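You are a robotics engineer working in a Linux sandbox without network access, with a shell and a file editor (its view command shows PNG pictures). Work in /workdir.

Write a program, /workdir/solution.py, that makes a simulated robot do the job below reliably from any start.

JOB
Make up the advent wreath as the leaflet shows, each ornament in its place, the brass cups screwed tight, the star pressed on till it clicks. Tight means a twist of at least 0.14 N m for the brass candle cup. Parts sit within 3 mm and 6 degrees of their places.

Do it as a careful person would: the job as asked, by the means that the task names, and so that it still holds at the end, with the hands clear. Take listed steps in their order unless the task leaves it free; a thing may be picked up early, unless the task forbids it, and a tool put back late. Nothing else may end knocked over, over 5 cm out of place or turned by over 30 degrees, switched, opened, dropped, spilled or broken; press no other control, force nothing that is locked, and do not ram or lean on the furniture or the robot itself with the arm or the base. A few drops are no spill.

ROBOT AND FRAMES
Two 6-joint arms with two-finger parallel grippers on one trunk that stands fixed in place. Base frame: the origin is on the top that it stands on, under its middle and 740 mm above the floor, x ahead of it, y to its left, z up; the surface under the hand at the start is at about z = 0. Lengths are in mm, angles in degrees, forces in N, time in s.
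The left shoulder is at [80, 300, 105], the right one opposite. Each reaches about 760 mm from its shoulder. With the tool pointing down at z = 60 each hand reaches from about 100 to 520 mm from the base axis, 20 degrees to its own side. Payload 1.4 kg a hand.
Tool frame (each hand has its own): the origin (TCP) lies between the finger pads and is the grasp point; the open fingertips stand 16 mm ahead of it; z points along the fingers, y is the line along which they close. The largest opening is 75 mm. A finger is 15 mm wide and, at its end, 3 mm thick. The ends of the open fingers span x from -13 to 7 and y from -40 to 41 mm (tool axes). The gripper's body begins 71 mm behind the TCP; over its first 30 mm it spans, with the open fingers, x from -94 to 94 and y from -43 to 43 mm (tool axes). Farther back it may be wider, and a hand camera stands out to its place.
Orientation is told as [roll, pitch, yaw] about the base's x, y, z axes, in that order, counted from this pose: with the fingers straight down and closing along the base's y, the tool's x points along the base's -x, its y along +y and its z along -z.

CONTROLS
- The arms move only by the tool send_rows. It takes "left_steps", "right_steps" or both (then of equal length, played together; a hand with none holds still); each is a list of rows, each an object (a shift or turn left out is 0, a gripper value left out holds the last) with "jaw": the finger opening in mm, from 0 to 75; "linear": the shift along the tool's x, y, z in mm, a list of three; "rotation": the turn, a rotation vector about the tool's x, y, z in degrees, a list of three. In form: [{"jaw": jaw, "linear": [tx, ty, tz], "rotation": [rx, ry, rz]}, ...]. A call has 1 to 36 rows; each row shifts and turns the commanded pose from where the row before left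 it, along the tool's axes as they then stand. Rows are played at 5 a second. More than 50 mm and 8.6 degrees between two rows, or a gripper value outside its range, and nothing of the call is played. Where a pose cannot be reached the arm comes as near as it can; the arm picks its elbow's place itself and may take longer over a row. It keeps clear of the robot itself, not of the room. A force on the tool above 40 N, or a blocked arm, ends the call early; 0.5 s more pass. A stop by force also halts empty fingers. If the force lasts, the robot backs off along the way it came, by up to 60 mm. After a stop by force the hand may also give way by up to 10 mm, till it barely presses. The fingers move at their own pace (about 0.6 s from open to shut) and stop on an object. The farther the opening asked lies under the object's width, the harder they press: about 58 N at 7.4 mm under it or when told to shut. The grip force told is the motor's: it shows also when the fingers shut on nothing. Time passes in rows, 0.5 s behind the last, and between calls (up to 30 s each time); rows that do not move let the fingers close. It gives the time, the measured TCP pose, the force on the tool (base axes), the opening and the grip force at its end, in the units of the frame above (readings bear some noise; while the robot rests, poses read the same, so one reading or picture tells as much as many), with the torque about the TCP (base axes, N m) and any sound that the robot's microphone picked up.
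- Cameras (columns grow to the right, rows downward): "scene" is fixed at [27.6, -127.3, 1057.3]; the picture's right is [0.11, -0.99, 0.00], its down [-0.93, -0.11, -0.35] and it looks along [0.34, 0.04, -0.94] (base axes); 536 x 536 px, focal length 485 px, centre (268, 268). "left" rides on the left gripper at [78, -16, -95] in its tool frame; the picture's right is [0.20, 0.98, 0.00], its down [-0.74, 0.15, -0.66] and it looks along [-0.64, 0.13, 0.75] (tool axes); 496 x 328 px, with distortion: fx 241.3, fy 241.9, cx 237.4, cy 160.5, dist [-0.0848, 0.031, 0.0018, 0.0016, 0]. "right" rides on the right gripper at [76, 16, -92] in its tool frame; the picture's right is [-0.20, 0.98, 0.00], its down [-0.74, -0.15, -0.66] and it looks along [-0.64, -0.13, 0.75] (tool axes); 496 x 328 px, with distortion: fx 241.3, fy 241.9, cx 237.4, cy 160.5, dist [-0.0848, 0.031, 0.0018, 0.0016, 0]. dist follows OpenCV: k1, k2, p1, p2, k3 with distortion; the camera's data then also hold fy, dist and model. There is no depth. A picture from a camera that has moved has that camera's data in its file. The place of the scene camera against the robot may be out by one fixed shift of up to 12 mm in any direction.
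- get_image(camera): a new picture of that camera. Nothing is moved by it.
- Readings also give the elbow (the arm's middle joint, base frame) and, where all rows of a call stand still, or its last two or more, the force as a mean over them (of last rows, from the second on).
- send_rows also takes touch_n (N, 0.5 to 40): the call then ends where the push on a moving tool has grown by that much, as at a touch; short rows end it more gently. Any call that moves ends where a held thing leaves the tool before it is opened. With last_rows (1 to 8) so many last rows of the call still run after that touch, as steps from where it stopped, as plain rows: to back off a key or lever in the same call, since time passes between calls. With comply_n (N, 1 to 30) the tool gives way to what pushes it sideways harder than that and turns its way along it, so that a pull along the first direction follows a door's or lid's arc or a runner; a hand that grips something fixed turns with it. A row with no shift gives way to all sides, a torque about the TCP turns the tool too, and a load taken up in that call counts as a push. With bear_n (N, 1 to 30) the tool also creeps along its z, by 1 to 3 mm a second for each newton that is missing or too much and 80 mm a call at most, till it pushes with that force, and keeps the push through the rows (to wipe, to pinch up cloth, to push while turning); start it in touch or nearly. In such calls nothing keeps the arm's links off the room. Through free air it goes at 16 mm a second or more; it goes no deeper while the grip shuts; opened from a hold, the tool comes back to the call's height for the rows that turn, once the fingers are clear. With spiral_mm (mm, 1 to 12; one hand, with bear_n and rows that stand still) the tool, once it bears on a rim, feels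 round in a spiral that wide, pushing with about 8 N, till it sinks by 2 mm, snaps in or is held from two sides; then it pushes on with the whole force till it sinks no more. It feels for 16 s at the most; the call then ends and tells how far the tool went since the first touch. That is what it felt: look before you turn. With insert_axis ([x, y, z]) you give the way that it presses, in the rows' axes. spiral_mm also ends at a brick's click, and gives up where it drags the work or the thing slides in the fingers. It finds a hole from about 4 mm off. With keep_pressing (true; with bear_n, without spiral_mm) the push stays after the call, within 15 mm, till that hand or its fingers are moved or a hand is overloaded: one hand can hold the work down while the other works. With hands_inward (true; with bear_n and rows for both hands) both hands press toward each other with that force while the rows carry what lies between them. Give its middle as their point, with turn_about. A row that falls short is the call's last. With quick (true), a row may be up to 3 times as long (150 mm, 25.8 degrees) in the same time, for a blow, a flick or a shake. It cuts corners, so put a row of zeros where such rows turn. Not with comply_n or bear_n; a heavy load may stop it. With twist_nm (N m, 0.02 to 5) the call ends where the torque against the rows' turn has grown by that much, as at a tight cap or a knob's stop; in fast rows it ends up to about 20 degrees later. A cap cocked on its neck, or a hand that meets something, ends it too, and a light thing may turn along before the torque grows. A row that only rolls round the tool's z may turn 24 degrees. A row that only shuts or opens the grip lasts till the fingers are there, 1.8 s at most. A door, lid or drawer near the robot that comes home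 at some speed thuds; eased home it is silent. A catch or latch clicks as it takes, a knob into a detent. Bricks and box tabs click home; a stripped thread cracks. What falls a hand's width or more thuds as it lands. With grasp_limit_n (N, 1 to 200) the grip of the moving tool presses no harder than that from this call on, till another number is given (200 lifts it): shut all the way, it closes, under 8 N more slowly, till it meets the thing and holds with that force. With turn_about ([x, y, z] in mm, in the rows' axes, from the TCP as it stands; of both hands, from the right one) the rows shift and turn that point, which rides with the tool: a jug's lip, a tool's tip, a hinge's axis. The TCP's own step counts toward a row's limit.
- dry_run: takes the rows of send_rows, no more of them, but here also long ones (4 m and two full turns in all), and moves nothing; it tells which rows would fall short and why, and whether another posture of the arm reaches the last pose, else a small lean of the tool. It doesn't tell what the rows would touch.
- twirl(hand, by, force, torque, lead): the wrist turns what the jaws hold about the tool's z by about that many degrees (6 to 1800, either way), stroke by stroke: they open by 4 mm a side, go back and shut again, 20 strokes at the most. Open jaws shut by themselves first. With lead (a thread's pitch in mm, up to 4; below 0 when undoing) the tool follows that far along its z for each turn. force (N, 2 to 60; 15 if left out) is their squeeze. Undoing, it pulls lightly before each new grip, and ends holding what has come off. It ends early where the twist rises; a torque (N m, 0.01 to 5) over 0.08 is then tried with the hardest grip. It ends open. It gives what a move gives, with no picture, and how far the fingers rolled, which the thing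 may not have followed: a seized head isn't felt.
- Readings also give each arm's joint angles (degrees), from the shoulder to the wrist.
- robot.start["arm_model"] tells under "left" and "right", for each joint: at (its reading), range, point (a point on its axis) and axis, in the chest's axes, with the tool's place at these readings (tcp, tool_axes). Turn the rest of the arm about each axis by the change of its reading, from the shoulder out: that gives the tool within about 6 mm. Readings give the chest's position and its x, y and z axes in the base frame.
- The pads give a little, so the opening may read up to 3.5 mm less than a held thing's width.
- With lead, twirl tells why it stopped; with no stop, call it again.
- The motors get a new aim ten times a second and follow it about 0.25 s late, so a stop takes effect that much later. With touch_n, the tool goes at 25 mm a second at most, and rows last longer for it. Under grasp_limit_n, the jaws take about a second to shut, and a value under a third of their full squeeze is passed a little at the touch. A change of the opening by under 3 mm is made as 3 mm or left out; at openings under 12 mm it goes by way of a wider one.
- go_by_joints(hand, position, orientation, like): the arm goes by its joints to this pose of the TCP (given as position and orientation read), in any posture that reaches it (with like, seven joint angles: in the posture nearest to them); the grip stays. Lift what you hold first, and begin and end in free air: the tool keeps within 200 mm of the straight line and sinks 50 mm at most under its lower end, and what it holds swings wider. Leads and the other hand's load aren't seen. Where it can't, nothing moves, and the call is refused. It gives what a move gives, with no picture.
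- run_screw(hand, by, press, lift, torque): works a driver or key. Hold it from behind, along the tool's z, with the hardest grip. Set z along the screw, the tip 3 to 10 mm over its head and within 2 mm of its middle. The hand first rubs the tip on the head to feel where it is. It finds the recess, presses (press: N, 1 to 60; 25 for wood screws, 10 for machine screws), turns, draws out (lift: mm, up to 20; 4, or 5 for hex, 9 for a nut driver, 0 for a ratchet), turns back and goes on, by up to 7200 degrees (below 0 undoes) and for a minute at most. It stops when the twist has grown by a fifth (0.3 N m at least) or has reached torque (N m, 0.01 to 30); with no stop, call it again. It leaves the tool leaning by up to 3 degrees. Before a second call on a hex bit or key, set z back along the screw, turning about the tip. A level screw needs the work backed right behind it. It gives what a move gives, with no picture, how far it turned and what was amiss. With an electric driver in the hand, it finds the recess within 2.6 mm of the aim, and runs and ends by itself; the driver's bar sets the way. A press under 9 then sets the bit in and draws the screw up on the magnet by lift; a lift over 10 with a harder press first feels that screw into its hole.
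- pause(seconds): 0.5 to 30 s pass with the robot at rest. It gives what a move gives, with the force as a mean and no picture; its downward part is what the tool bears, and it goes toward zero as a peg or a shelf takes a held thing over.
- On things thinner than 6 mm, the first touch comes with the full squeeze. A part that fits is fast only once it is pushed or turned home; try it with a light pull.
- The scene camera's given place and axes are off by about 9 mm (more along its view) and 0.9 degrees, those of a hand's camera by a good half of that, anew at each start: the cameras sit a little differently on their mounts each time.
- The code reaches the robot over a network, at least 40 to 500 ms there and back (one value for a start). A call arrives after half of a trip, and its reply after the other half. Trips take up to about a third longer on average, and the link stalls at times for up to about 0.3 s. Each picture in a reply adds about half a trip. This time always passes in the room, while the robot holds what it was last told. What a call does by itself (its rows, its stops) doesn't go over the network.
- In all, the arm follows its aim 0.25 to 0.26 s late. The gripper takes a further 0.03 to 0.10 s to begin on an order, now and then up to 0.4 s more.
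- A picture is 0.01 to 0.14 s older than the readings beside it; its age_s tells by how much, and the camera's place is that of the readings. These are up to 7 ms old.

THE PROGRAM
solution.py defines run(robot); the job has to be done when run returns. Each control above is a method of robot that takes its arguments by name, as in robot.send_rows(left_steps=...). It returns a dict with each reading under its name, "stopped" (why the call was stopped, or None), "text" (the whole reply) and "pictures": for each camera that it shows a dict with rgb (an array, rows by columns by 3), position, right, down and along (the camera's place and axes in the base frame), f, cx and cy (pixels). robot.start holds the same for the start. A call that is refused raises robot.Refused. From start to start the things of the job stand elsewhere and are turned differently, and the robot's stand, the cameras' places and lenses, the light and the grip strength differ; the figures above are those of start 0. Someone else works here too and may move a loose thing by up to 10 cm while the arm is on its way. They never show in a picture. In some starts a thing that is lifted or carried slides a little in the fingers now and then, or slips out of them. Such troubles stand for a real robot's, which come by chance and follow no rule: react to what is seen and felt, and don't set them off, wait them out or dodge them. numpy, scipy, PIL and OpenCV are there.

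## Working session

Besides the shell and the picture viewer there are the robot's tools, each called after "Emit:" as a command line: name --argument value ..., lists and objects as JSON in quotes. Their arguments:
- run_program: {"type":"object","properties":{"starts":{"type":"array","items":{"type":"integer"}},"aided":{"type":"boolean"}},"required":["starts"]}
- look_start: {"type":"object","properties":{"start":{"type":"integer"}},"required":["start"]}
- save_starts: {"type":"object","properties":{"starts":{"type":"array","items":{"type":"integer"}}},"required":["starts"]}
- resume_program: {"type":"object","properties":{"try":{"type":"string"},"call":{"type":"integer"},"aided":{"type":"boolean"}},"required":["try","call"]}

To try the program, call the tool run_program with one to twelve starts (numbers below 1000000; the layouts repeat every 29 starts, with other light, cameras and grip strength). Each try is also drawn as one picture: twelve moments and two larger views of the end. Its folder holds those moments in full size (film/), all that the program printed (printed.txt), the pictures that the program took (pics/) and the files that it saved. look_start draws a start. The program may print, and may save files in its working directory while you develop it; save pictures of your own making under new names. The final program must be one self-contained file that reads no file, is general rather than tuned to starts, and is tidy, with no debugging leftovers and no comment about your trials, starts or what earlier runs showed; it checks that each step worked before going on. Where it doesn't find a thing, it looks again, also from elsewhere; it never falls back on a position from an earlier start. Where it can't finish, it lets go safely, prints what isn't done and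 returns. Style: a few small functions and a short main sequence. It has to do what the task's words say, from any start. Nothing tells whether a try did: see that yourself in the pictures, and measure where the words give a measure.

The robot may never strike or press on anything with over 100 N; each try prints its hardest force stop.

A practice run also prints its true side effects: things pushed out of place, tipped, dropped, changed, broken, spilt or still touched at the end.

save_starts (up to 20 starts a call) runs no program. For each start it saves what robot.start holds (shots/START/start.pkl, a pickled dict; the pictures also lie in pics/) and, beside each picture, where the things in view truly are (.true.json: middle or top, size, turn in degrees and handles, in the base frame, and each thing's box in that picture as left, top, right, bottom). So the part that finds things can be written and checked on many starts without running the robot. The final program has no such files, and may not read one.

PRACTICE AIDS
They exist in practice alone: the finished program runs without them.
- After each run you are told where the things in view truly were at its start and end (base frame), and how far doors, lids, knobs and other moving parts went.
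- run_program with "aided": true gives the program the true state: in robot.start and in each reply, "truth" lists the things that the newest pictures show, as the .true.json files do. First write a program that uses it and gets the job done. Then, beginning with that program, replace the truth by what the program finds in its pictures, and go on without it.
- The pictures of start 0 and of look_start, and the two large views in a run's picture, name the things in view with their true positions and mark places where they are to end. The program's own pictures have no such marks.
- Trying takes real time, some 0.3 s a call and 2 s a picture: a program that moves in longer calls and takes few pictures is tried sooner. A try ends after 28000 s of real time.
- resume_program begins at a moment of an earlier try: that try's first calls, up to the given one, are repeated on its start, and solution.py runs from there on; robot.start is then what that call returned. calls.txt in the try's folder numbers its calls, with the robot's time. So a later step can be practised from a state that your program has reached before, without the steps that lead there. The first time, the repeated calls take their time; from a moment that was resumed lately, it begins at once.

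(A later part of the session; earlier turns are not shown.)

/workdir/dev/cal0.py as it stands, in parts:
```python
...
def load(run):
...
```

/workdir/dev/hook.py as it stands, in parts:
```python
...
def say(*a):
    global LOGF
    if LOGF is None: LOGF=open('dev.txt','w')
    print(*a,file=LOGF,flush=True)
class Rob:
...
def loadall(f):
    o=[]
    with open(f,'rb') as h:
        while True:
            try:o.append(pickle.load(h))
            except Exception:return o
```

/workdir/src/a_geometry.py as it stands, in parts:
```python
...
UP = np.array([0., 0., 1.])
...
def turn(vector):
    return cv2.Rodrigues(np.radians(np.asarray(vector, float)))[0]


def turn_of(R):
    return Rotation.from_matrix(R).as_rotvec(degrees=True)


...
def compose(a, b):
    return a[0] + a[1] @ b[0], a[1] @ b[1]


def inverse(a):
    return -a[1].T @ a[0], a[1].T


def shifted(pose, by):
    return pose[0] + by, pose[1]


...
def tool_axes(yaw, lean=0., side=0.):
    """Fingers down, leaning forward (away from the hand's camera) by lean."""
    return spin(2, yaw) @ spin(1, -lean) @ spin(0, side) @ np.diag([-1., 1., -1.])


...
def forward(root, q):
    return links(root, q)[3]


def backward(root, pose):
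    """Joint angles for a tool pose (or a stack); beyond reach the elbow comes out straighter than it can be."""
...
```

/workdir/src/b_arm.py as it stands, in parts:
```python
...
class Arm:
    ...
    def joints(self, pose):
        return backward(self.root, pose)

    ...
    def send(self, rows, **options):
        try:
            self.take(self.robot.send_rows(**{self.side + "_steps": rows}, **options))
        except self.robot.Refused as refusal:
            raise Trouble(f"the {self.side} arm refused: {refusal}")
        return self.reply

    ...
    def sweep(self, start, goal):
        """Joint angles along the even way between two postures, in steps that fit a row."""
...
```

View /workdir/view/a.png

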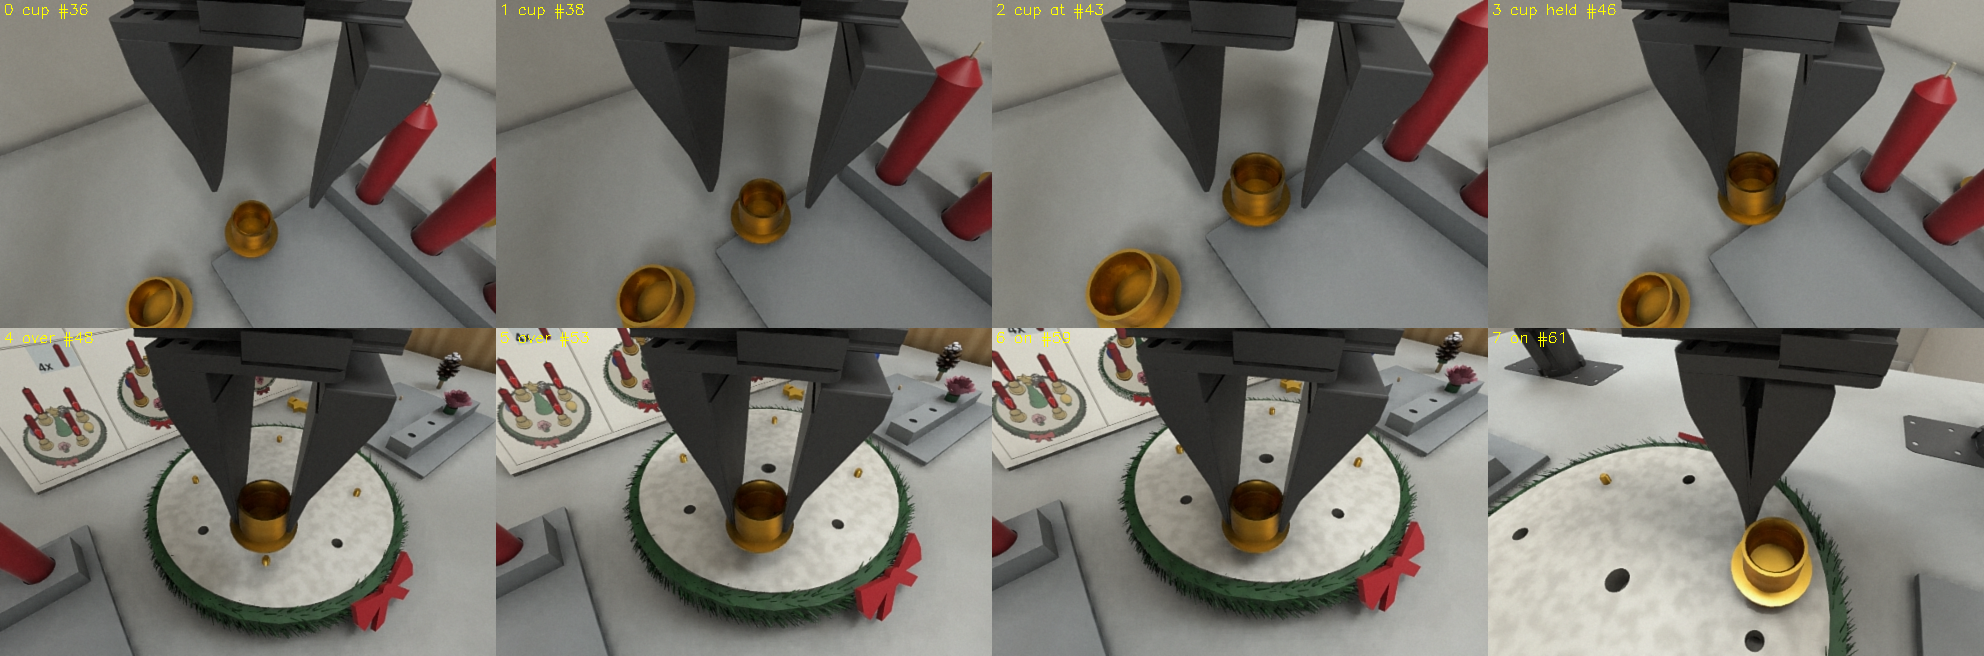

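```bash
cd /workdir/dev; cat > jt0.py <<'E'
from hook import *
from b_arm import *
def rd(r,side):
    ro,pi,ya=r[side+'_orientation'];return np.array(r[side+'_position'],float),tool_axes(ya,-pi,ro)
def series(run,side,start):
    st=pickle.load(open(f'/workdir/shots/{start}/start.pkl','rb'));root=np.array([60,300*(1 if side=='left' else -1),105.])
    c=rd(st,side);out=[]
    for n,name,k,r in loadall(f'/workdir/runs/{run}/calls.pkl'):
        if name=='send_rows' and side+'_steps' in k:
            cs=[]
            for row in k[side+'_steps']:
                c=compose(c,(np.array(row.get('linear',[0,0,0.])),turn(row.get('rotation',[0,0,0.]))));cs.append(backward(root,c))
            if r['stopped'] or 'out of reach' in r['text']: break
            out.append((n,np.array(cs),backward(root,rd(r,side)),np.array(r[side+'_joint angles'])))
    return out
if __name__=='__main__':
    S=series('007_start21','left',21)
    for (n0,c0,q0,_),(n,c,q,j) in zip(S,S[1:]):
        if n>36: print(n,len(c),'dc',c[-1]-c0[-1],'dq',q-q0,'e',c[-1]-q)
E
python jt0.py
```

```text
37 2 dc [ 1.46  1.36  4.96 -5.86 -0.7   2.02] dq [ 1.59  1.19  4.79 -5.72 -0.34  1.59] e [ 0.01  0.7   0.26 -0.13 -0.22  0.23]
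39 3 dc [-0.67  1.67  3.41 -4.94 -0.34 -0.76] dq [-0.28  1.73  3.46 -4.98 -0.08 -0.18] e [-0.38  0.64  0.21 -0.08 -0.48 -0.34]
40 1 dc [-0.4  -0.28 -0.6   0.24 -0.26 -0.11] dq [-0.29  0.14 -0.07  0.15 -0.18 -0.19] e [-0.49  0.22 -0.32  0.   -0.57 -0.27]
41 1 dc [-0.11 -0.42 -0.12 -0.24 -0.09  0.51] dq [-0.48 -0.13  0.03 -0.23 -0.54  0.02] e [-0.12 -0.07 -0.47  0.   -0.11  0.22]
42 1 dc [ 0.65 -0.07 -0.15  0.4   0.57  0.21] dq [ 0.33  0.02 -0.08  0.12  0.31  0.23] e [ 0.2  -0.16 -0.54  0.28  0.14  0.2 ]
44 2 dc [0. 0. 0. 0. 0. 0.] dq [ 0.13  0.03 -0.04  0.1   0.11  0.03] e [ 0.06 -0.19 -0.49  0.18  0.03  0.16]
45 5 dc [-0.02 -2.31 -5.85  8.16 -0.   -0.02] dq [ 0.04 -2.02 -5.6   7.82  0.02  0.03] e [ 0.01 -0.48 -0.74  0.52  0.01  0.1 ]
47 20 dc [-80.2    8.47 -16.59   6.91  -0.21  10.17] dq [-80.09   7.65 -16.53   7.15  -0.6    9.91] e [-0.11  0.34 -0.79  0.27  0.4   0.36]
49 2 dc [-0.11 -0.92  6.53 -6.68  0.69 -0.38] dq [-0.03 -0.03  5.23 -6.16  0.76 -0.13] e [-0.19 -0.55  0.51 -0.26  0.34  0.11]
50 1 dc [-0.03 -0.34  0.67 -0.33 -0.43 -0.21] dq [-0.1  -0.22  1.03 -0.71 -0.01  0.  ] e [-0.12 -0.68  0.14  0.12 -0.08 -0.11]
51 1 dc [ 0.44 -0.13 -0.6   0.4  -0.17 -0.19] dq [ 0.26  0.01 -0.12  0.31 -0.11 -0.04] e [ 0.06 -0.82 -0.34  0.22 -0.14 -0.26]
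52 1 dc [ 0.14 -0.13 -0.24  0.07 -0.06 -0.01] dq [ 0.16 -0.06 -0.24  0.09  0.01 -0.04] e [ 0.04 -0.9  -0.34  0.2  -0.21 -0.23]
54 1 dc [-0.77  0.94  0.28 -0.45 -0.44 -0.18] dq [-0.53  0.05 -0.03 -0.24 -0.5  -0.23] e [-0.2  -0.   -0.03 -0.01 -0.15 -0.18]
55 1 dc [-0.01  0.2   0.38  0.38  0.46  0.54] dq [-0.09  0.04  0.04  0.03  0.1   0.11] e [-0.12  0.16  0.32  0.34  0.21  0.25]
56 1 dc [0.46 0.16 0.05 0.12 0.1  0.19] dq [ 0.24  0.03  0.05  0.11 -0.01  0.04] e [0.11 0.28 0.32 0.35 0.31 0.39]
57 1 dc [0.12 0.12 0.   0.01 0.1  0.05] dq [ 0.17 -0.04  0.45 -0.1   0.28  0.07] e [ 0.07  0.44 -0.13  0.46  0.13  0.38]
```

```bash
cd /workdir; cat > solution.py <<'E'
import sys;sys.path.insert(0,'/workdir/dev')
from exp import *
from jt0 import rd
def run(robot):
    rob=Rob(robot);a=Arm(rob,'left');C=[rd(robot.start,'left')];log=[];rng=np.random.default_rng(1)
    def go(qs,tag):
        rows=[]
        for q in qs:
            p=forward(a.root,q);d=compose(inverse(C[0]),p);rows.append({'linear':d[0].tolist(),'rotation':turn_of(d[1]).tolist()});C[0]=p
        r=a.send(rows);log.append((tag,np.array(qs),a.read_q.copy(),r['clock'],r['left_ft_force'],r['left_ft_torque']))
    for P,lean in(([300,100,160],20),([420,60,170],30)):
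        q=a.joints((np.array(P,float),tool_axes(-40,lean)));go(a.sweep(backward(a.root,C[0]),q),'big')
        for i in range(3):go([q],'wait')
        for i in range(14):
            q=q+rng.choice([-1,1],6)*rng.choice([.2,.4,.7,1.,1.5],6);go([q],'step')
            for i in range(3):go([q],'wait')
        q0=q
        for i in range(8):
            q=q0+rng.normal(0,.7,6);amp=np.array([.4,.9,.8,.5,.5,.5])
            go([q]+[q+amp*s*(-1)**k for k,s in enumerate(np.linspace(1,.2,9)) for _ in range(2)]+[q],'dither');go([q],'wait')
    pickle.dump(log,open('log.pkl','wb'))
E
```

```text
(no output)
```

Emit:
run_program --starts '[50,33]'

```text
start 50: the program ran to its end; ended at 190 s after 152 calls; force stops 0; side effects: none; picture: runs/008_start50/film.png
truly, at the start (base frame, mm): wreath base middle [295.0, 43.0, 21.0], turned -90.0 degrees; red advent candle middle [355.0, 385.0, 58.0], turned -90.0 degrees; red advent candle middle [355.0, 335.0, 58.0], turned -90.0 degrees; red advent candle middle [355.0, 285.0, 58.0], turned -90.0 degrees; red advent candle middle [355.0, 235.0, 58.0], turned -90.0 degrees; pink rose pick middle [268.0, -260.0, 33.0], turned -92.0 degrees; gold bauble pick middle [473.0, -294.0, 28.0], turned 161.0 degrees; pine cone pick middle [335.0, -402.0, 31.0], turned 93.0 degrees; blue bauble pick middle [419.0, -282.0, 28.0], turned -17.0 degrees; tall wooden fir middle [445.0, -196.0, 57.0], turned -70.0 degrees; brass candle cup middle [264.0, 418.0, 23.0], turned -171.0 degrees; brass candle cup middle [179.0, 294.0, 15.0], turned 17.0 degrees; brass candle cup middle [191.0, 412.0, 15.0], turned -9.0 degrees; brass candle cup middle [434.0, 321.0, 15.0], turned -19.0 degrees; tree star middle [441.0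, -125.0, 6.0], turned -88.0 degrees; candle board middle [315.0, 310.0, 13.0], turned -90.0 degrees
truly, at the end (base frame, mm): wreath base middle [295.0, 43.0, 21.0], turned -90.0 degrees; red advent candle middle [355.0, 385.0, 58.0], turned -90.0 degrees; red advent candle middle [355.0, 335.0, 58.0], turned -90.0 degrees; red advent candle middle [355.0, 285.0, 58.0], turned -90.0 degrees; red advent candle middle [355.0, 235.0, 58.0], turned -90.0 degrees; pink rose pick middle [268.0, -260.0, 33.0], turned -92.0 degrees; gold bauble pick middle [473.0, -294.0, 28.0], turned 161.0 degrees; pine cone pick middle [335.0, -402.0, 31.0], turned 93.0 degrees; blue bauble pick middle [419.0, -282.0, 28.0], turned -17.0 degrees; tall wooden fir middle [445.0, -196.0, 57.0], turned -70.0 degrees; brass candle cup middle [264.0, 418.0, 23.0], turned -171.0 degrees; brass candle cup middle [179.0, 294.0, 15.0], turned 17.0 degrees; brass candle cup middle [191.0, 412.0, 15.0], turned -9.0 degrees; brass candle cup middle [434.0, 321.0, 15.0], turned -19.0 degrees; tree star middle [441.0, -125.0, 6.0], turned -88.0 degrees; trimmings board middle [311.0, -235.0, 13.0], turned -92.0 degrees

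start 33: the program ran to its end; ended at 205 s after 152 calls; force stops 0; side effects: none; picture: runs/008_start33/film.png
truly, at the start (base frame, mm): wreath base middle [272.0, 4.0, 21.0], turned -87.0 degrees; red advent candle middle [355.0, 335.0, 58.0], turned -90.0 degrees; red advent candle middle [355.0, 285.0, 58.0], turned -90.0 degrees; red advent candle middle [355.0, 235.0, 58.0], turned -90.0 degrees; red advent candle middle [355.0, 185.0, 58.0], turned -90.0 degrees; pink rose pick middle [272.0, -326.0, 33.0], turned -90.0 degrees; gold bauble pick middle [273.0, -225.0, 36.0], turned -90.0 degrees; pine cone pick middle [436.0, -184.0, 31.0], turned 87.0 degrees; blue bauble pick middle [375.0, -396.0, 36.0], turned 8.0 degrees; tall wooden fir middle [353.0, -260.0, 65.0], turned -90.0 degrees; brass candle cup middle [248.0, 357.0, 23.0], turned 123.0 degrees; brass candle cup middle [163.0, 298.0, 15.0], turned -78.0 degrees; brass candle cup middle [275.0, 292.0, 23.0], turned 110.0 degrees; brass candle cup middle [457.0, 291.0, 15.0], turned -85.0 degrees; tree star middle [444.0, -351.0, 6.0], turned -26.0 degrees; candle board middle [315.0, 260.0, 13.0], turned -90.0 degrees
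truly, at the end (base frame, mm): wreath base middle [272.0, 4.0, 21.0], turned -87.0 degrees; red advent candle middle [355.0, 335.0, 58.0], turned -90.0 degrees; red advent candle middle [355.0, 285.0, 58.0], turned -90.0 degrees; red advent candle middle [355.0, 235.0, 58.0], turned -90.0 degrees; red advent candle middle [355.0, 185.0, 58.0], turned -90.0 degrees; pink rose pick middle [272.0, -326.0, 33.0], turned -90.0 degrees; gold bauble pick middle [273.0, -225.0, 36.0], turned -90.0 degrees; pine cone pick middle [436.0, -184.0, 31.0], turned 87.0 degrees; blue bauble pick middle [375.0, -396.0, 36.0], turned 8.0 degrees; tall wooden fir middle [353.0, -260.0, 65.0], turned -90.0 degrees; brass candle cup middle [248.0, 357.0, 23.0], turned 123.0 degrees; brass candle cup middle [163.0, 298.0, 15.0], turned -78.0 degrees; brass candle cup middle [275.0, 292.0, 23.0], turned 110.0 degrees; brass candle cup middle [457.0, 291.0, 15.0], turned -85.0 degrees; tree star middle [444.0, -351.0, 6.0], turned -26.0 degrees; trimmings board middle [313.0, -300.0, 13.0], turned -90.0 degrees
```

```bash
cd /workdir/dev; cat > jt1.py <<'E'
from hook import *
for run in('008_start50','008_start33'):
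    L=pickle.load(open(f'/workdir/runs/{run}/log.pkl','rb'))
    print(run)
    for i in range(1,len(L)):
        t,c,q,clk,f,_=L[i];c0,q0=L[i-1][1][-1],L[i-1][2]
        if run=='008_start50' and (i<30) or t=='dither' and i<80: print(t[:4],'%.1f'%(clk-L[i-1][3]),'dc',c[-1]-c0,'dq',q-q0,'e',c[-1]-q)
E
python jt1.py
```

```text
008_start50
wait 0.8 dc [0. 0. 0. 0. 0. 0.] dq [-0.01  0.01  0.01 -0.02 -0.   -0.01] e [-0.42 -0.92  1.23 -0.91 -0.4  -0.02]
wait 0.9 dc [0. 0. 0. 0. 0. 0.] dq [0. 0. 0. 0. 0. 0.] e [-0.42 -0.92  1.23 -0.91 -0.4  -0.02]
wait 0.8 dc [0. 0. 0. 0. 0. 0.] dq [-0.01 -0.02  0.02 -0.   -0.   -0.01] e [-0.41 -0.9   1.21 -0.91 -0.4  -0.01]
step 0.8 dc [-1.5  1.5  0.4  0.4 -1.5 -0.7] dq [-1.65  0.21  0.71 -0.02 -1.61 -0.33] e [-0.26  0.39  0.9  -0.49 -0.29 -0.38]
wait 0.8 dc [0. 0. 0. 0. 0. 0.] dq [ 0.    0.09 -0.08  0.09  0.    0.  ] e [-0.26  0.29  0.99 -0.59 -0.29 -0.38]
wait 0.8 dc [0. 0. 0. 0. 0. 0.] dq [0. 0. 0. 0. 0. 0.] e [-0.26  0.29  0.99 -0.59 -0.29 -0.38]
wait 0.9 dc [0. 0. 0. 0. 0. 0.] dq [-0.01 -0.02  0.02 -0.   -0.   -0.01] e [-0.25  0.31  0.97 -0.59 -0.28 -0.37]
step 0.8 dc [-0.2  0.2 -1.5 -1.   1.5  0.7] dq [-0.16  0.75 -1.35 -0.41  1.01  0.04] e [-0.29 -0.24  0.82 -1.18  0.2   0.29]
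wait 0.8 dc [0. 0. 0. 0. 0. 0.] dq [0. 0. 0. 0. 0. 0.] e [-0.29 -0.24  0.82 -1.18  0.2   0.29]
wait 0.8 dc [0. 0. 0. 0. 0. 0.] dq [ 0.    0.   -0.03  0.02  0.    0.  ] e [-0.29 -0.25  0.85 -1.2   0.2   0.29]
wait 0.9 dc [0. 0. 0. 0. 0. 0.] dq [-0.01  0.01 -0.01  0.   -0.   -0.01] e [-0.28 -0.26  0.86 -1.2   0.21  0.3 ]
step 0.8 dc [ 0.2 -0.7 -1.5  0.2 -0.4 -0.7] dq [-0.1  -0.34 -0.77 -0.38 -0.32 -0.56] e [ 0.02 -0.62  0.13 -0.62  0.12  0.16]
wait 0.8 dc [0. 0. 0. 0. 0. 0.] dq [ 0.01  0.   -0.03  0.02  0.04  0.1 ] e [ 0.01 -0.62  0.16 -0.64  0.09  0.06]
wait 0.8 dc [0. 0. 0. 0. 0. 0.] dq [0. 0. 0. 0. 0. 0.] e [ 0.01 -0.62  0.16 -0.64  0.09  0.06]
wait 0.9 dc [0. 0. 0. 0. 0. 0.] dq [-0.01  0.02 -0.04  0.02 -0.01 -0.01] e [ 0.03 -0.64  0.2  -0.67  0.09  0.07]
step 0.8 dc [ 0.2 -0.4  0.7 -0.7 -0.2  1.5] dq [ 0.17 -0.35  0.09 -0.65 -0.01  1.  ] e [ 0.05 -0.69  0.81 -0.71 -0.1   0.57]
wait 0.8 dc [0. 0. 0. 0. 0. 0.] dq [0. 0. 0. 0. 0. 0.] e [ 0.05 -0.69  0.81 -0.71 -0.1   0.57]
wait 0.9 dc [0. 0. 0. 0. 0. 0.] dq [0. 0. 0. 0. 0. 0.] e [ 0.05 -0.69  0.81 -0.71 -0.1   0.57]
wait 0.8 dc [0. 0. 0. 0. 0. 0.] dq [0. 0. 0. 0. 0. 0.] e [ 0.05 -0.69  0.81 -0.71 -0.1   0.57]
step 0.8 dc [ 1.5  0.4 -1.   0.2 -0.4  1.5] dq [ 1.32  0.01 -0.09 -0.06 -0.18  1.78] e [ 0.23 -0.3  -0.1  -0.46 -0.32  0.29]
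wait 0.9 dc [0. 0. 0. 0. 0. 0.] dq [ 0.    0.01 -0.05  0.05  0.    0.  ] e [ 0.23 -0.31 -0.05 -0.51 -0.32  0.29]
wait 0.8 dc [0. 0. 0. 0. 0. 0.] dq [ 0.01  0.02 -0.02  0.    0.    0.01] e [ 0.22 -0.32 -0.03 -0.51 -0.32  0.28]
wait 0.8 dc [0. 0. 0. 0. 0. 0.] dq [ 0.    0.   -0.03  0.02  0.    0.  ] e [ 0.22 -0.33 -0.   -0.53 -0.32  0.28]
step 0.9 dc [-0.7  1.  -0.4 -1.  -1.   1.5] dq [-0.32  0.53 -0.51 -0.73 -0.97  1.45] e [-0.16  0.15  0.11 -0.8  -0.35  0.33]
wait 0.8 dc [0. 0. 0. 0. 0. 0.] dq [ 0.    0.   -0.03  0.02  0.    0.  ] e [-0.16  0.14  0.13 -0.83 -0.35  0.33]
wait 0.8 dc [0. 0. 0. 0. 0. 0.] dq [-0.01  0.01 -0.01  0.   -0.01 -0.01] e [-0.14  0.13  0.15 -0.83 -0.35  0.34]
wait 0.9 dc [0. 0. 0. 0. 0. 0.] dq [ 0.   -0.09  0.12 -0.12  0.01  0.  ] e [-0.15  0.22  0.03 -0.7  -0.35  0.34]
step 0.8 dc [-0.4 -0.2  0.7  1.   1.  -1.5] dq [-0.34  0.08  0.01  0.39  0.54 -1.05] e [-0.2  -0.05  0.72 -0.1   0.11 -0.11]
wait 0.8 dc [0. 0. 0. 0. 0. 0.] dq [ 0.   -0.    0.03 -0.02  0.    0.  ] e [-0.2  -0.05  0.69 -0.07  0.11 -0.11]
dith 4.6 dc [-0.84  0.62  0.48 -0.45 -0.    0.31] dq [-0.8   0.65 -0.17 -0.   -0.43  0.59] e [-0.05 -0.03  0.3  -0.28 -0.04 -0.12]
dith 4.6 dc [ 1.16 -0.01 -0.3   0.38 -0.18  0.43] dq [ 1.07 -0.02  0.15 -0.01 -0.31  0.26] e [ 0.05 -0.01 -0.15  0.11  0.1   0.05]
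dith 4.7 dc [-1.9  -0.71 -0.16 -0.93  0.41 -1.19] dq [-1.71 -0.46 -0.46 -0.68  0.71 -0.87] e [-0.14 -0.25  0.16 -0.14 -0.2  -0.27]
dith 4.7 dc [ 2.18  0.01  0.45  1.85  0.04 -0.16] dq [ 2.05 -0.11  0.67  1.79 -0.07 -0.34] e [-0.01 -0.13 -0.07 -0.08 -0.1  -0.09]
dith 4.6 dc [-1.66  1.32 -0.55 -1.34 -0.17  0.48] dq [-1.57  1.28 -0.8  -1.36 -0.16  0.43] e [-0.12 -0.09  0.17 -0.06 -0.11 -0.06]
dith 4.6 dc [ 1.66 -1.2   0.09 -0.02  0.23 -0.59] dq [ 1.51 -1.04 -0.23  0.13 -0.07 -0.79] e [-0.03 -0.26  0.53 -0.25  0.06  0.1 ]
dith 4.6 dc [-0.13  1.04 -1.08 -1.23  0.1   2.51] dq [-0.02  0.94 -0.51 -1.43  0.17  2.61] e [-0.07 -0.15 -0.06 -0.02 -0.01 -0.03]
dith 4.6 dc [-1.17 -1.94  1.48  1.14 -0.79 -2.03] dq [-1.19 -2.01  1.21  1.26 -0.74 -2.11] e [-0.03 -0.1   0.23 -0.15 -0.05  0.06]
008_start33
dith 4.8 dc [-0.84  0.62  0.48 -0.45 -0.    0.31] dq [-0.7   0.68  0.49 -0.41 -0.35  0.88] e [-0.22 -0.08 -0.24 -0.07 -0.05 -0.31]
dith 4.7 dc [ 1.16 -0.01 -0.3   0.38 -0.18  0.43] dq [ 1.   -0.03 -0.7   0.68 -0.25  0.09] e [-0.11  0.03  0.06 -0.24 -0.01 -0.01]
dith 4.7 dc [-1.9  -0.71 -0.16 -0.93  0.41 -1.19] dq [-1.94 -0.45 -0.31 -0.86  0.56 -0.98] e [-0.07 -0.23  0.21 -0.31 -0.16 -0.22]
dith 4.7 dc [ 2.18  0.01  0.45  1.85  0.04 -0.16] dq [ 2.14 -0.02  0.52  1.66 -0.09 -0.46] e [-0.03 -0.2   0.13 -0.13 -0.03  0.08]
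dith 4.7 dc [-1.66  1.32 -0.55 -1.34 -0.17  0.48] dq [-1.7   1.29 -0.76 -1.13 -0.27  0.52] e [ 0.01 -0.17  0.35 -0.33  0.07  0.04]
dith 4.7 dc [ 1.66 -1.2   0.09 -0.02  0.23 -0.59] dq [ 1.61 -1.16  0.12  0.    0.1  -0.61] e [ 0.05 -0.22  0.31 -0.35  0.2   0.06]
dith 4.7 dc [-0.13  1.04 -1.08 -1.23  0.1   2.51] dq [-0.17  0.87 -0.73 -1.44  0.19  2.55] e [ 0.09 -0.04 -0.04 -0.14  0.11  0.02]
dith 4.7 dc [-1.17 -1.94  1.48  1.14 -0.79 -2.03] dq [-1.04 -2.04  1.48  1.11 -0.73 -2.05] e [-0.11  0.02  0.   -0.13 -0.07 -0.01]
```

```bash
cd /workdir; cat > solution.py <<'E'
import sys;sys.path.insert(0,'/workdir/dev')
from exp import *
from jt0 import rd
def run(robot):
    rob=Rob(robot);a=Arm(rob,'left');C=[rd(robot.start,'left')];log=[];rng=np.random.default_rng(1)
    def go(qs,tag):
        rows=[]
        for q in qs:
            p=forward(a.root,q);d=compose(inverse(C[0]),p);rows.append({'linear':d[0].tolist(),'rotation':turn_of(d[1]).tolist()});C[0]=p
        r=a.send(rows);log.append((tag,np.array(qs),a.read_q.copy(),r['clock'],r['left_ft_force'],r['left_ft_torque']))
    for P,lean in(([300,100,130],20),([430,40,130],30)):
        pose=(np.array(P,float),tool_axes(-40,lean));q0=a.joints(pose);go(a.sweep(backward(a.root,C[0]),q0),'big')
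        up=(a.joints(shifted(pose,UP*10))-q0);say(up)
        side=np.array([1.,0,0,0,1.3,1.3])
        for tag,h,n in(('a',1,2),('b',1,5),('c',1,10),('d',2,5),('e',2,12)):
            for i in range(7):
                q=q0+rng.normal(0,.12,6);b=q+up*h+side
                go([b,b]+[q+(b-q)*s for s in np.linspace(1,0,n+1)[1:]],tag)
                go([q-up*s for s in np.linspace(0,.5,4)[1:]],tag+'2')
    pickle.dump(log,open('log.pkl','wb'))
E
cat > dev/jt2.py <<'E'
from hook import *
from a_geometry import *
root=np.array([60,300,105.])
for run in sys.argv[1:]:
    L=pickle.load(open(f'/workdir/runs/{run}/log.pkl','rb'));G={};k=0
    for t,c,q,clk,f,_ in L:
        if t=='big':k+=1;continue
        e=forward(root,q)[0]-forward(root,c[-1])[0]
        G.setdefault((k,t),[]).append(np.r_[e,q-c[-1]])
    for key,v in G.items():
        v=np.array(v)
        if key[1].endswith('2'): v=v-np.array(G[key[0],key[1][0]]);print('      further: mean',v.mean(0)[:3],'sd',v.std(0)[:3])
        else: print(key,'mean',v.mean(0)[:3],'sd',v.std(0)[:3],'joints',v.mean(0)[3:],v.std(0)[3:])
E
cd dev; python jt2.py 008_start50 008_start33 | grep dith
```

```text
(1, 'dither') mean [ 0.27  0.01 -0.04] sd [0.4  0.27 0.95] joints [ 0.05  0.13 -0.14  0.11  0.04  0.05] [0.06 0.09 0.21 0.12 0.09 0.11]
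(2, 'dither') mean [-0.06  0.63 -0.21] sd [0.54 0.67 0.76] joints [ 0.08  0.12 -0.17  0.27  0.03  0.03] [0.11 0.08 0.19 0.07 0.08 0.07]
(1, 'dither') mean [-0.05  0.52 -0.3 ] sd [0.25 0.56 0.68] joints [ 0.05  0.11 -0.1   0.21 -0.01  0.04] [0.09 0.1  0.18 0.1  0.11 0.13]
(2, 'dither') mean [-0.71  0.79 -0.46] sd [0.42 0.63 1.01] joints [ 0.04 -0.04  0.1   0.16 -0.01 -0.03] [0.07 0.1  0.15 0.08 0.12 0.1 ]
```

Emit:
run_program --starts '[50]' --aided true

```text
start 50: the program ran to its end; ended at 258 s after 142 calls; force stops 0; side effects: none; picture: runs/009_start50/film.png
truly, at the start (base frame, mm): wreath base middle [295.0, 43.0, 21.0], turned -90.0 degrees; red advent candle middle [355.0, 385.0, 58.0], turned -90.0 degrees; red advent candle middle [355.0, 335.0, 58.0], turned -90.0 degrees; red advent candle middle [355.0, 285.0, 58.0], turned -90.0 degrees; red advent candle middle [355.0, 235.0, 58.0], turned -90.0 degrees; pink rose pick middle [268.0, -260.0, 33.0], turned -92.0 degrees; gold bauble pick middle [473.0, -294.0, 28.0], turned 161.0 degrees; pine cone pick middle [335.0, -402.0, 31.0], turned 93.0 degrees; blue bauble pick middle [419.0, -282.0, 28.0], turned -17.0 degrees; tall wooden fir middle [445.0, -196.0, 57.0], turned -70.0 degrees; brass candle cup middle [264.0, 418.0, 23.0], turned -171.0 degrees; brass candle cup middle [179.0, 294.0, 15.0], turned 17.0 degrees; brass candle cup middle [191.0, 412.0, 15.0], turned -9.0 degrees; brass candle cup middle [434.0, 321.0, 15.0], turned -19.0 degrees; tree star middle [441.0, -125.0, 6.0], turned -88.0 degrees; candle board middle [315.0, 310.0, 13.0], turned -90.0 degrees
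truly, at the end (base frame, mm): wreath base middle [295.0, 43.0, 21.0], turned -90.0 degrees; red advent candle middle [355.0, 385.0, 58.0], turned -90.0 degrees; red advent candle middle [355.0, 335.0, 58.0], turned -90.0 degrees; red advent candle middle [355.0, 285.0, 58.0], turned -90.0 degrees; red advent candle middle [355.0, 235.0, 58.0], turned -90.0 degrees; pink rose pick middle [268.0, -260.0, 33.0], turned -92.0 degrees; gold bauble pick middle [473.0, -294.0, 28.0], turned 161.0 degrees; pine cone pick middle [335.0, -402.0, 31.0], turned 93.0 degrees; blue bauble pick middle [419.0, -282.0, 28.0], turned -17.0 degrees; tall wooden fir middle [445.0, -196.0, 57.0], turned -70.0 degrees; brass candle cup middle [264.0, 418.0, 23.0], turned -171.0 degrees; brass candle cup middle [179.0, 294.0, 15.0], turned 17.0 degrees; brass candle cup middle [191.0, 412.0, 15.0], turned -9.0 degrees; brass candle cup middle [434.0, 321.0, 15.0], turned -19.0 degrees; tree star middle [441.0, -125.0, 6.0], turned -88.0 degrees; advent wreath leaflet middle [583.0, 30.0, 133.0], turned -90.0 degrees
```

```bash
cd /workdir/dev; cat ../runs/009_start50/dev.txt; python jt2.py 009_start50
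```

```text
[ 0.    0.06 -2.33  2.27  0.    0.  ]
[ 0.    0.15 -2.48  2.33  0.    0.  ]
(1, 'a') mean [ 0.91  0.47 -0.42] sd [0.48 0.57 0.92] joints [ 0.32  0.4  -0.35  0.29  0.38  0.38] [0.14 0.09 0.19 0.2  0.1  0.12]
      further: mean [-0.35 -0.12  0.25] sd [0.54 0.23 0.73]
(1, 'b') mean [0.84 0.96 0.87] sd [0.36 0.26 0.92] joints [ 0.35  0.08 -0.28  0.28  0.37  0.53] [0.11 0.11 0.15 0.1  0.19 0.16]
      further: mean [-0.34 -0.44  0.25] sd [0.57 0.42 1.1 ]
(1, 'c') mean [ 0.39 -0.48  2.5 ] sd [0.46 0.69 0.64] joints [ 0.1   0.07 -0.63  0.48  0.25  0.12] [0.18 0.07 0.2  0.14 0.16 0.23]
      further: mean [-0.21 -0.46 -0.14] sd [0.3  0.49 0.45]
(1, 'd') mean [-0.17 -2.07  3.03] sd [0.33 0.38 1.15] joints [-0.23  0.16 -0.83  0.55  0.08 -0.24] [0.06 0.09 0.23 0.21 0.09 0.1 ]
      further: mean [-0.38  0.11 -0.51] sd [0.6  0.46 0.75]
(1, 'e') mean [ 0.45 -2.29  2.49] sd [0.57 0.45 1.55] joints [-0.21  0.24 -0.77  0.36  0.07 -0.15] [0.08 0.12 0.35 0.26 0.1  0.11]
      further: mean [-0.21 -0.26 -0.21] sd [0.43 0.58 1.55]
(2, 'a') mean [ 1.36 -0.23  3.81] sd [0.54 0.3  1.54] joints [ 0.03 -0.09 -0.59  0.24 -0.1   0.08] [0.07 0.09 0.29 0.15 0.2  0.15]
      further: mean [-0.22 -0.36 -0.63] sd [0.59 0.3  0.97]
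(2, 'b') mean [1.43 0.17 3.  ] sd [0.37 0.4  1.11] joints [ 0.14  0.02 -0.61  0.31  0.06  0.08] [0.07 0.05 0.2  0.23 0.12 0.11]
      further: mean [-0.45 -0.31 -1.14] sd [0.54 0.46 0.72]
(2, 'c') mean [0.57 0.9  0.48] sd [0.46 0.75 1.86] joints [ 0.12 -0.1   0.06 -0.06  0.02  0.2 ] [0.04 0.13 0.5  0.33 0.17 0.13]
      further: mean [-0.04 -0.36 -0.35] sd [0.18 0.26 0.41]
(2, 'd') mean [-0.42  2.08 -0.96] sd [0.43 0.35 1.22] joints [ 0.2  -0.41  0.8  -0.42  0.08  0.24] [0.07 0.16 0.3  0.26 0.14 0.1 ]
      further: mean [-0.17 -0.1  -0.69] sd [0.58 0.5  1.17]
(2, 'e') mean [-0.05  2.43  0.83] sd [0.45 0.38 1.44] joints [ 0.17 -0.68  0.87 -0.55 -0.23  0.02] [0.07 0.1  0.25 0.24 0.11 0.06]
      further: mean [-0.09 -0.33 -0.24] sd [0.38 0.41 0.83]
```

```bash
cd /workdir/dev; python - <<'E'
from hook import *
from a_geometry import *
root=np.array([60,300,105.])
L=pickle.load(open(f'/workdir/runs/009_start50/log.pkl','rb'))
for t,c,q,clk,f,tq in L[:72]:
    if not t.endswith('2'): print(t,'%.0f'%clk,forward(root,q)[0]-forward(root,c[-1])[0],q-c[-1],f)
E
```

```text
big 2 [ 1.8 -0.2  1.3] [ 0.39  0.88 -1.27  0.99  0.4  -0.01] [0.8, -0.5, 0.6]
a 4 [ 1.62  0.78 -0.81] [ 0.48  0.46 -0.33  0.19  0.47  0.44] [4.3, -2.3, 2.4]
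a 6 [ 1.43  1.35 -0.2 ] [ 0.55  0.47 -0.5   0.48  0.52  0.59] [1.7, -0.6, 1.2]
a 9 [0.99 0.06 0.76] [ 0.29  0.44 -0.66  0.53  0.43  0.42] [1.4, 0.0, 1.2]
a 12 [ 0.86 -0.35 -1.08] [ 0.16  0.43 -0.23  0.06  0.27  0.23] [3.8, -1.9, 1.8]
a 14 [ 0.42  0.03 -2.1 ] [ 0.16  0.43 -0.01 -0.01  0.25  0.2 ] [1.7, -0.6, 0.5]
a 17 [0.91 1.09 0.56] [ 0.36  0.22 -0.39  0.4   0.3   0.41] [1.3, -0.7, 1.1]
a 20 [ 0.16  0.33 -0.1 ] [ 0.25  0.31 -0.35  0.4   0.45  0.36] [2.3, -1.2, 1.8]
b 23 [0.81 0.65 0.17] [ 0.3   0.24 -0.31  0.29  0.33  0.43] [1.7, -0.4, 2.1]
b 26 [0.91 0.92 2.37] [ 0.36 -0.01 -0.52  0.49  0.36  0.47] [1.2, 0.5, 2.8]
b 29 [ 0.86  0.82 -0.4 ] [ 0.26  0.23 -0.18  0.17  0.17  0.38] [1.5, 0.8, -0.1]
b 33 [1.13 0.84 1.97] [ 0.3   0.   -0.44  0.35  0.22  0.44] [2.2, -1.1, 1.5]
b 36 [0.13 1.2  0.67] [ 0.23 -0.07 -0.09  0.25  0.21  0.47] [1.3, 0.1, 1.5]
b 39 [1.37 0.77 0.99] [ 0.45  0.1  -0.32  0.2   0.53  0.7 ] [1.3, 0.2, 1.4]
b 42 [0.64 1.48 0.32] [ 0.56  0.03 -0.13  0.24  0.75  0.85] [3.8, -2.6, 2.5]
c 47 [0.73 0.67 1.52] [ 0.4   0.03 -0.38  0.35  0.55  0.51] [1.4, 0.1, 1.9]
c 51 [0.45 0.02 1.98] [ 0.22 -0.   -0.43  0.35  0.38  0.29] [1.3, -1.7, 1.0]
c 56 [-0.26 -0.62  2.67] [-0.05  0.08 -0.69  0.64  0.12  0.02] [1.8, 0.1, 1.5]
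c 60 [ 0.24 -0.26  1.89] [ 0.07  0.01 -0.43  0.34  0.15  0.04] [1.7, -0.3, 1.9]
c 64 [ 0.97 -0.53  3.12] [ 0.14  0.04 -0.72  0.45  0.24  0.22] [1.2, 0.0, 2.5]
c 68 [ 0.82 -0.96  3.21] [ 0.1   0.12 -0.83  0.53  0.26  0.01] [1.7, 0.0, 0.8]
c 72 [-0.25 -1.68  3.1 ] [-0.2   0.21 -0.91  0.71  0.05 -0.27] [2.0, 0.4, 1.7]
d 76 [-0.73 -1.95  1.9 ] [-0.29  0.06 -0.47  0.3   0.02 -0.38] [2.6, -1.3, 2.0]
d 79 [ 0.15 -2.28  4.99] [-0.21  0.08 -1.16  0.77  0.08 -0.32] [1.2, 0.0, 1.5]
d 82 [-0.12 -2.57  2.27] [-0.22  0.34 -0.85  0.5   0.23 -0.2 ] [2.6, -1.1, 2.5]
d 86 [ 0.11 -1.78  3.44] [-0.13  0.21 -0.98  0.69  0.17 -0.11] [2.7, -0.6, 1.9]
d 89 [ 0.14 -2.03  1.41] [-0.21  0.22 -0.53  0.21  0.08 -0.11] [2.1, -0.4, 0.9]
d 92 [-0.12 -2.46  3.78] [-0.33  0.1  -0.92  0.55  0.   -0.22] [2.8, -0.2, 3.5]
d 95 [-0.59 -1.4   3.43] [-0.25  0.11 -0.89  0.79 -0.05 -0.33] [1.6, -0.6, 1.6]
e 100 [-0.25 -2.34  3.19] [-0.36  0.21 -0.92  0.62 -0.08 -0.24] [1.5, 0.1, 1.7]
e 105 [ 0.36 -2.39  4.55] [-0.26  0.14 -1.13  0.7   0.   -0.21] [0.1, 0.4, 1.8]
e 109 [ 0.11 -2.25  1.87] [-0.19  0.1  -0.49  0.13  0.15 -0.27] [2.1, -0.1, 2.0]
e 114 [ 0.42 -1.97  1.71] [-0.23  0.22 -0.58  0.22 -0.05 -0.17] [2.2, -0.5, 2.1]
e 119 [ 1.24 -2.59  2.92] [-0.13  0.5  -1.15  0.56  0.13 -0.13] [2.3, 0.5, 1.4]
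e 124 [-0.06 -1.46 -0.56] [-0.13  0.25 -0.14 -0.05  0.17  0.08] [3.0, -1.6, 1.5]
e 128 [ 1.32 -3.    3.77] [-0.16  0.22 -1.    0.31  0.17 -0.1 ] [0.9, 0.3, 1.4]
big 131 [-0.7 -1.6  4.3] [-0.44 -0.11 -0.75  0.6  -0.8  -0.74] [-6.4, 3.8, -3.1]
```

```bash
cd /workdir/dev; sed -n 30,32p ../runs/009_start50/calls.txt | cut -c1-400; python - <<'E'
from jt0 import *
st=pickle.load(open(f'/workdir/shots/21/start.pkl','rb'));root=np.array([60,300,105.])
C=[c for c in loadall('/workdir/runs/009_start50/calls.pkl')]
def integ(fl,fr,mode=0):
    c=rd(C[0][3],'left');E=[]
    for n,name,k,r in C[1:]:
        for row in k['left_steps']:
            l=fl(np.array(row['linear']));R=turn(fr(np.array(row['rotation'])))
            c=compose(c,(l,R))
        p=rd(r,'left');E.append(np.r_[p[0]-c[0],turn_of(p[1]@c[1].T)])
    return np.array(E)
I=lambda x:x
for nm,fl,fr in[('none',I,I),('l.1',lambda x:x.round(1),I),('both.1',lambda x:x.round(1),lambda x:x.round(1)),('.01',lambda x:x.round(2),lambda x:x.round(2))]:
    E=integ(fl,fr);print(nm,E[:70].std(0),E[72:].std(0))
E=integ(I,I);print(E[::6])
E
```

```text
30 46.8 s send_rows
31 48.1 s send_rows
32 51.1 s send_rows
none [0.61 1.37 1.51 0.14 0.19 0.13] [0.81 1.16 2.26 0.15 0.2  0.18]
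l.1 [0.5  0.47 1.2  0.14 0.19 0.13] [0.4  0.46 2.01 0.15 0.2  0.18]
both.1 [0.56 0.54 1.21 0.67 0.7  0.81] [0.7  0.65 2.01 1.22 2.58 0.59]
.01 [0.6  1.39 1.52 0.13 0.13 0.09] [0.82 1.14 2.25 0.15 0.23 0.13]
[[-0.17  0.98 -2.1  -0.12 -0.27 -0.35]
 [-0.94 -0.15 -2.38 -0.06 -0.39 -0.41]
 [-1.65  0.54 -1.4  -0.09 -0.23 -0.5 ]
 [-0.94  1.02 -1.7   0.02 -0.51 -0.42]
 [-0.43  0.98 -0.32 -0.31 -0.56 -0.65]
 [-1.35  0.22  0.68 -0.35 -0.61 -0.45]
 [-0.83 -0.33  1.83 -0.35 -0.78 -0.42]
 [-2.53 -1.75  0.6  -0.28 -0.69 -0.2 ]
 [-1.69 -1.58  2.14 -0.3  -0.63 -0.35]
 [-2.38 -1.2   2.11 -0.14 -0.65 -0.19]
 [-1.69 -2.05  0.56 -0.43 -0.75 -0.25]
 [-1.84 -1.26 -1.88 -0.16 -0.57 -0.53]
 [-0.61 -1.34  2.96 -0.21 -1.17 -0.35]
 [-0.7  -0.71  3.14 -0.36 -0.88 -0.46]
 [-1.53 -0.58  2.36 -0.23 -0.82 -0.31]
 [-1.24 -0.43 -1.33 -0.08 -0.62 -0.21]
 [-1.54 -0.64  4.48 -0.18 -0.89 -0.29]
 [-1.48 -0.06  1.8   0.02 -0.72 -0.17]
 [-1.65  0.29  1.3  -0.07 -0.97 -0.41]
 [-2.33  1.64 -1.08 -0.19 -0.71 -0.28]
 [-2.49  1.68 -1.21 -0.12 -0.45 -0.24]
 [-2.49  2.01  1.36 -0.4  -0.9  -0.21]
 [-2.35  1.45  2.38 -0.25 -1.03 -0.23]
 [-2.6   2.23 -3.25 -0.   -0.79  0.04]]
```

```bash
cd /workdir/dev; sed -i "s/np.array(row.get('linear',\[0,0,0.\]))/np.round(row.get('linear',[0,0,0.]),1)/; s/turn(row.get('rotation',\[0,0,0.\]))/turn(np.round(row.get('rotation',[0,0,0.]),2))/" jt0.py; python - <<'E'
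from jt0 import *
import os
for run,st in[('006_start21',21),('006_start1',1),('006_start23',23),('007_start21',21),('005_start4',4),('005_start10',10)]:
    if not os.path.exists(f'../runs/{run}/calls.pkl'): continue
    for side in('left','right'):
        try:S=series(run,side,st)
        except Exception as e: print(run,e);continue
        E=[];D=[];Q=[]
        for (n0,c0,q0,_),(n,c,q,j) in zip(S,S[1:]):
            cs=np.vstack([c0[-1:],c]);d=cs[-1]-cs[max(0,len(cs)-5)];E.append(c[-1]-q);D.append(np.where(abs(d)>1.5,np.sign(d),0));Q.append(q)
        if len(E)<8: continue
        E,D=np.array(E),np.array(D);o=[]
        for j in range(6):
            m=D[:,j]!=0;A=np.c_[np.ones(m.sum()),D[m,j]];x=np.linalg.lstsq(A,E[m,j],rcond=None)[0];o.append('%5.2f %4.2f ±%.2f'%(x[0],x[1],(A@x-E[m,j]).std()))
        print(run[4:],side[0],len(E),' | '.join(o))
E
```

```text
start21 l 75  0.05 0.25 ±0.11 |  0.11 0.41 ±0.15 | -0.12 0.48 ±0.18 |  0.09 0.31 ±0.18 |  0.05 0.39 ±0.18 |  0.11 0.43 ±0.13
start21 r 134 -0.08 0.21 ±0.09 | -0.04 0.56 ±0.22 | -0.13 0.52 ±0.27 |  0.05 0.46 ±0.24 | -0.02 0.34 ±0.15 | -0.01 0.31 ±0.13
start1 l 10  0.04 0.21 ±0.07 |  0.08 0.49 ±0.08 |  0.01 0.45 ±0.20 |  0.01 0.34 ±0.09 |  0.05 0.35 ±0.10 |  0.13 0.28 ±0.13
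start1 r 137 -0.02 0.22 ±0.09 |  0.01 0.57 ±0.19 | -0.11 0.45 ±0.24 |  0.02 0.31 ±0.21 | -0.09 0.35 ±0.16 | -0.03 0.30 ±0.14
start23 l 10  0.11 0.22 ±0.10 |  0.11 0.46 ±0.21 | -0.22 0.44 ±0.15 |  0.26 0.27 ±0.17 |  0.20 0.49 ±0.09 |  0.03 0.32 ±0.17
start23 r 110 -0.01 0.18 ±0.18 |  0.19 0.30 ±0.25 | -0.56 0.56 ±0.28 |  0.46 0.33 ±0.26 |  0.24 0.44 ±0.21 |  0.27 0.30 ±0.31
start21 l 26  0.03 0.20 ±0.13 |  0.03 0.46 ±0.16 | -0.17 0.51 ±0.16 |  0.16 0.37 ±0.13 |  0.08 0.35 ±0.10 |  0.05 0.30 ±0.16
start21 r 9 -0.05 0.15 ±0.05 | -0.01 0.60 ±0.18 | -0.14 0.65 ±0.13 | -0.15 0.52 ±0.12 | -0.01 0.23 ±0.13 | -0.07 0.25 ±0.15
```

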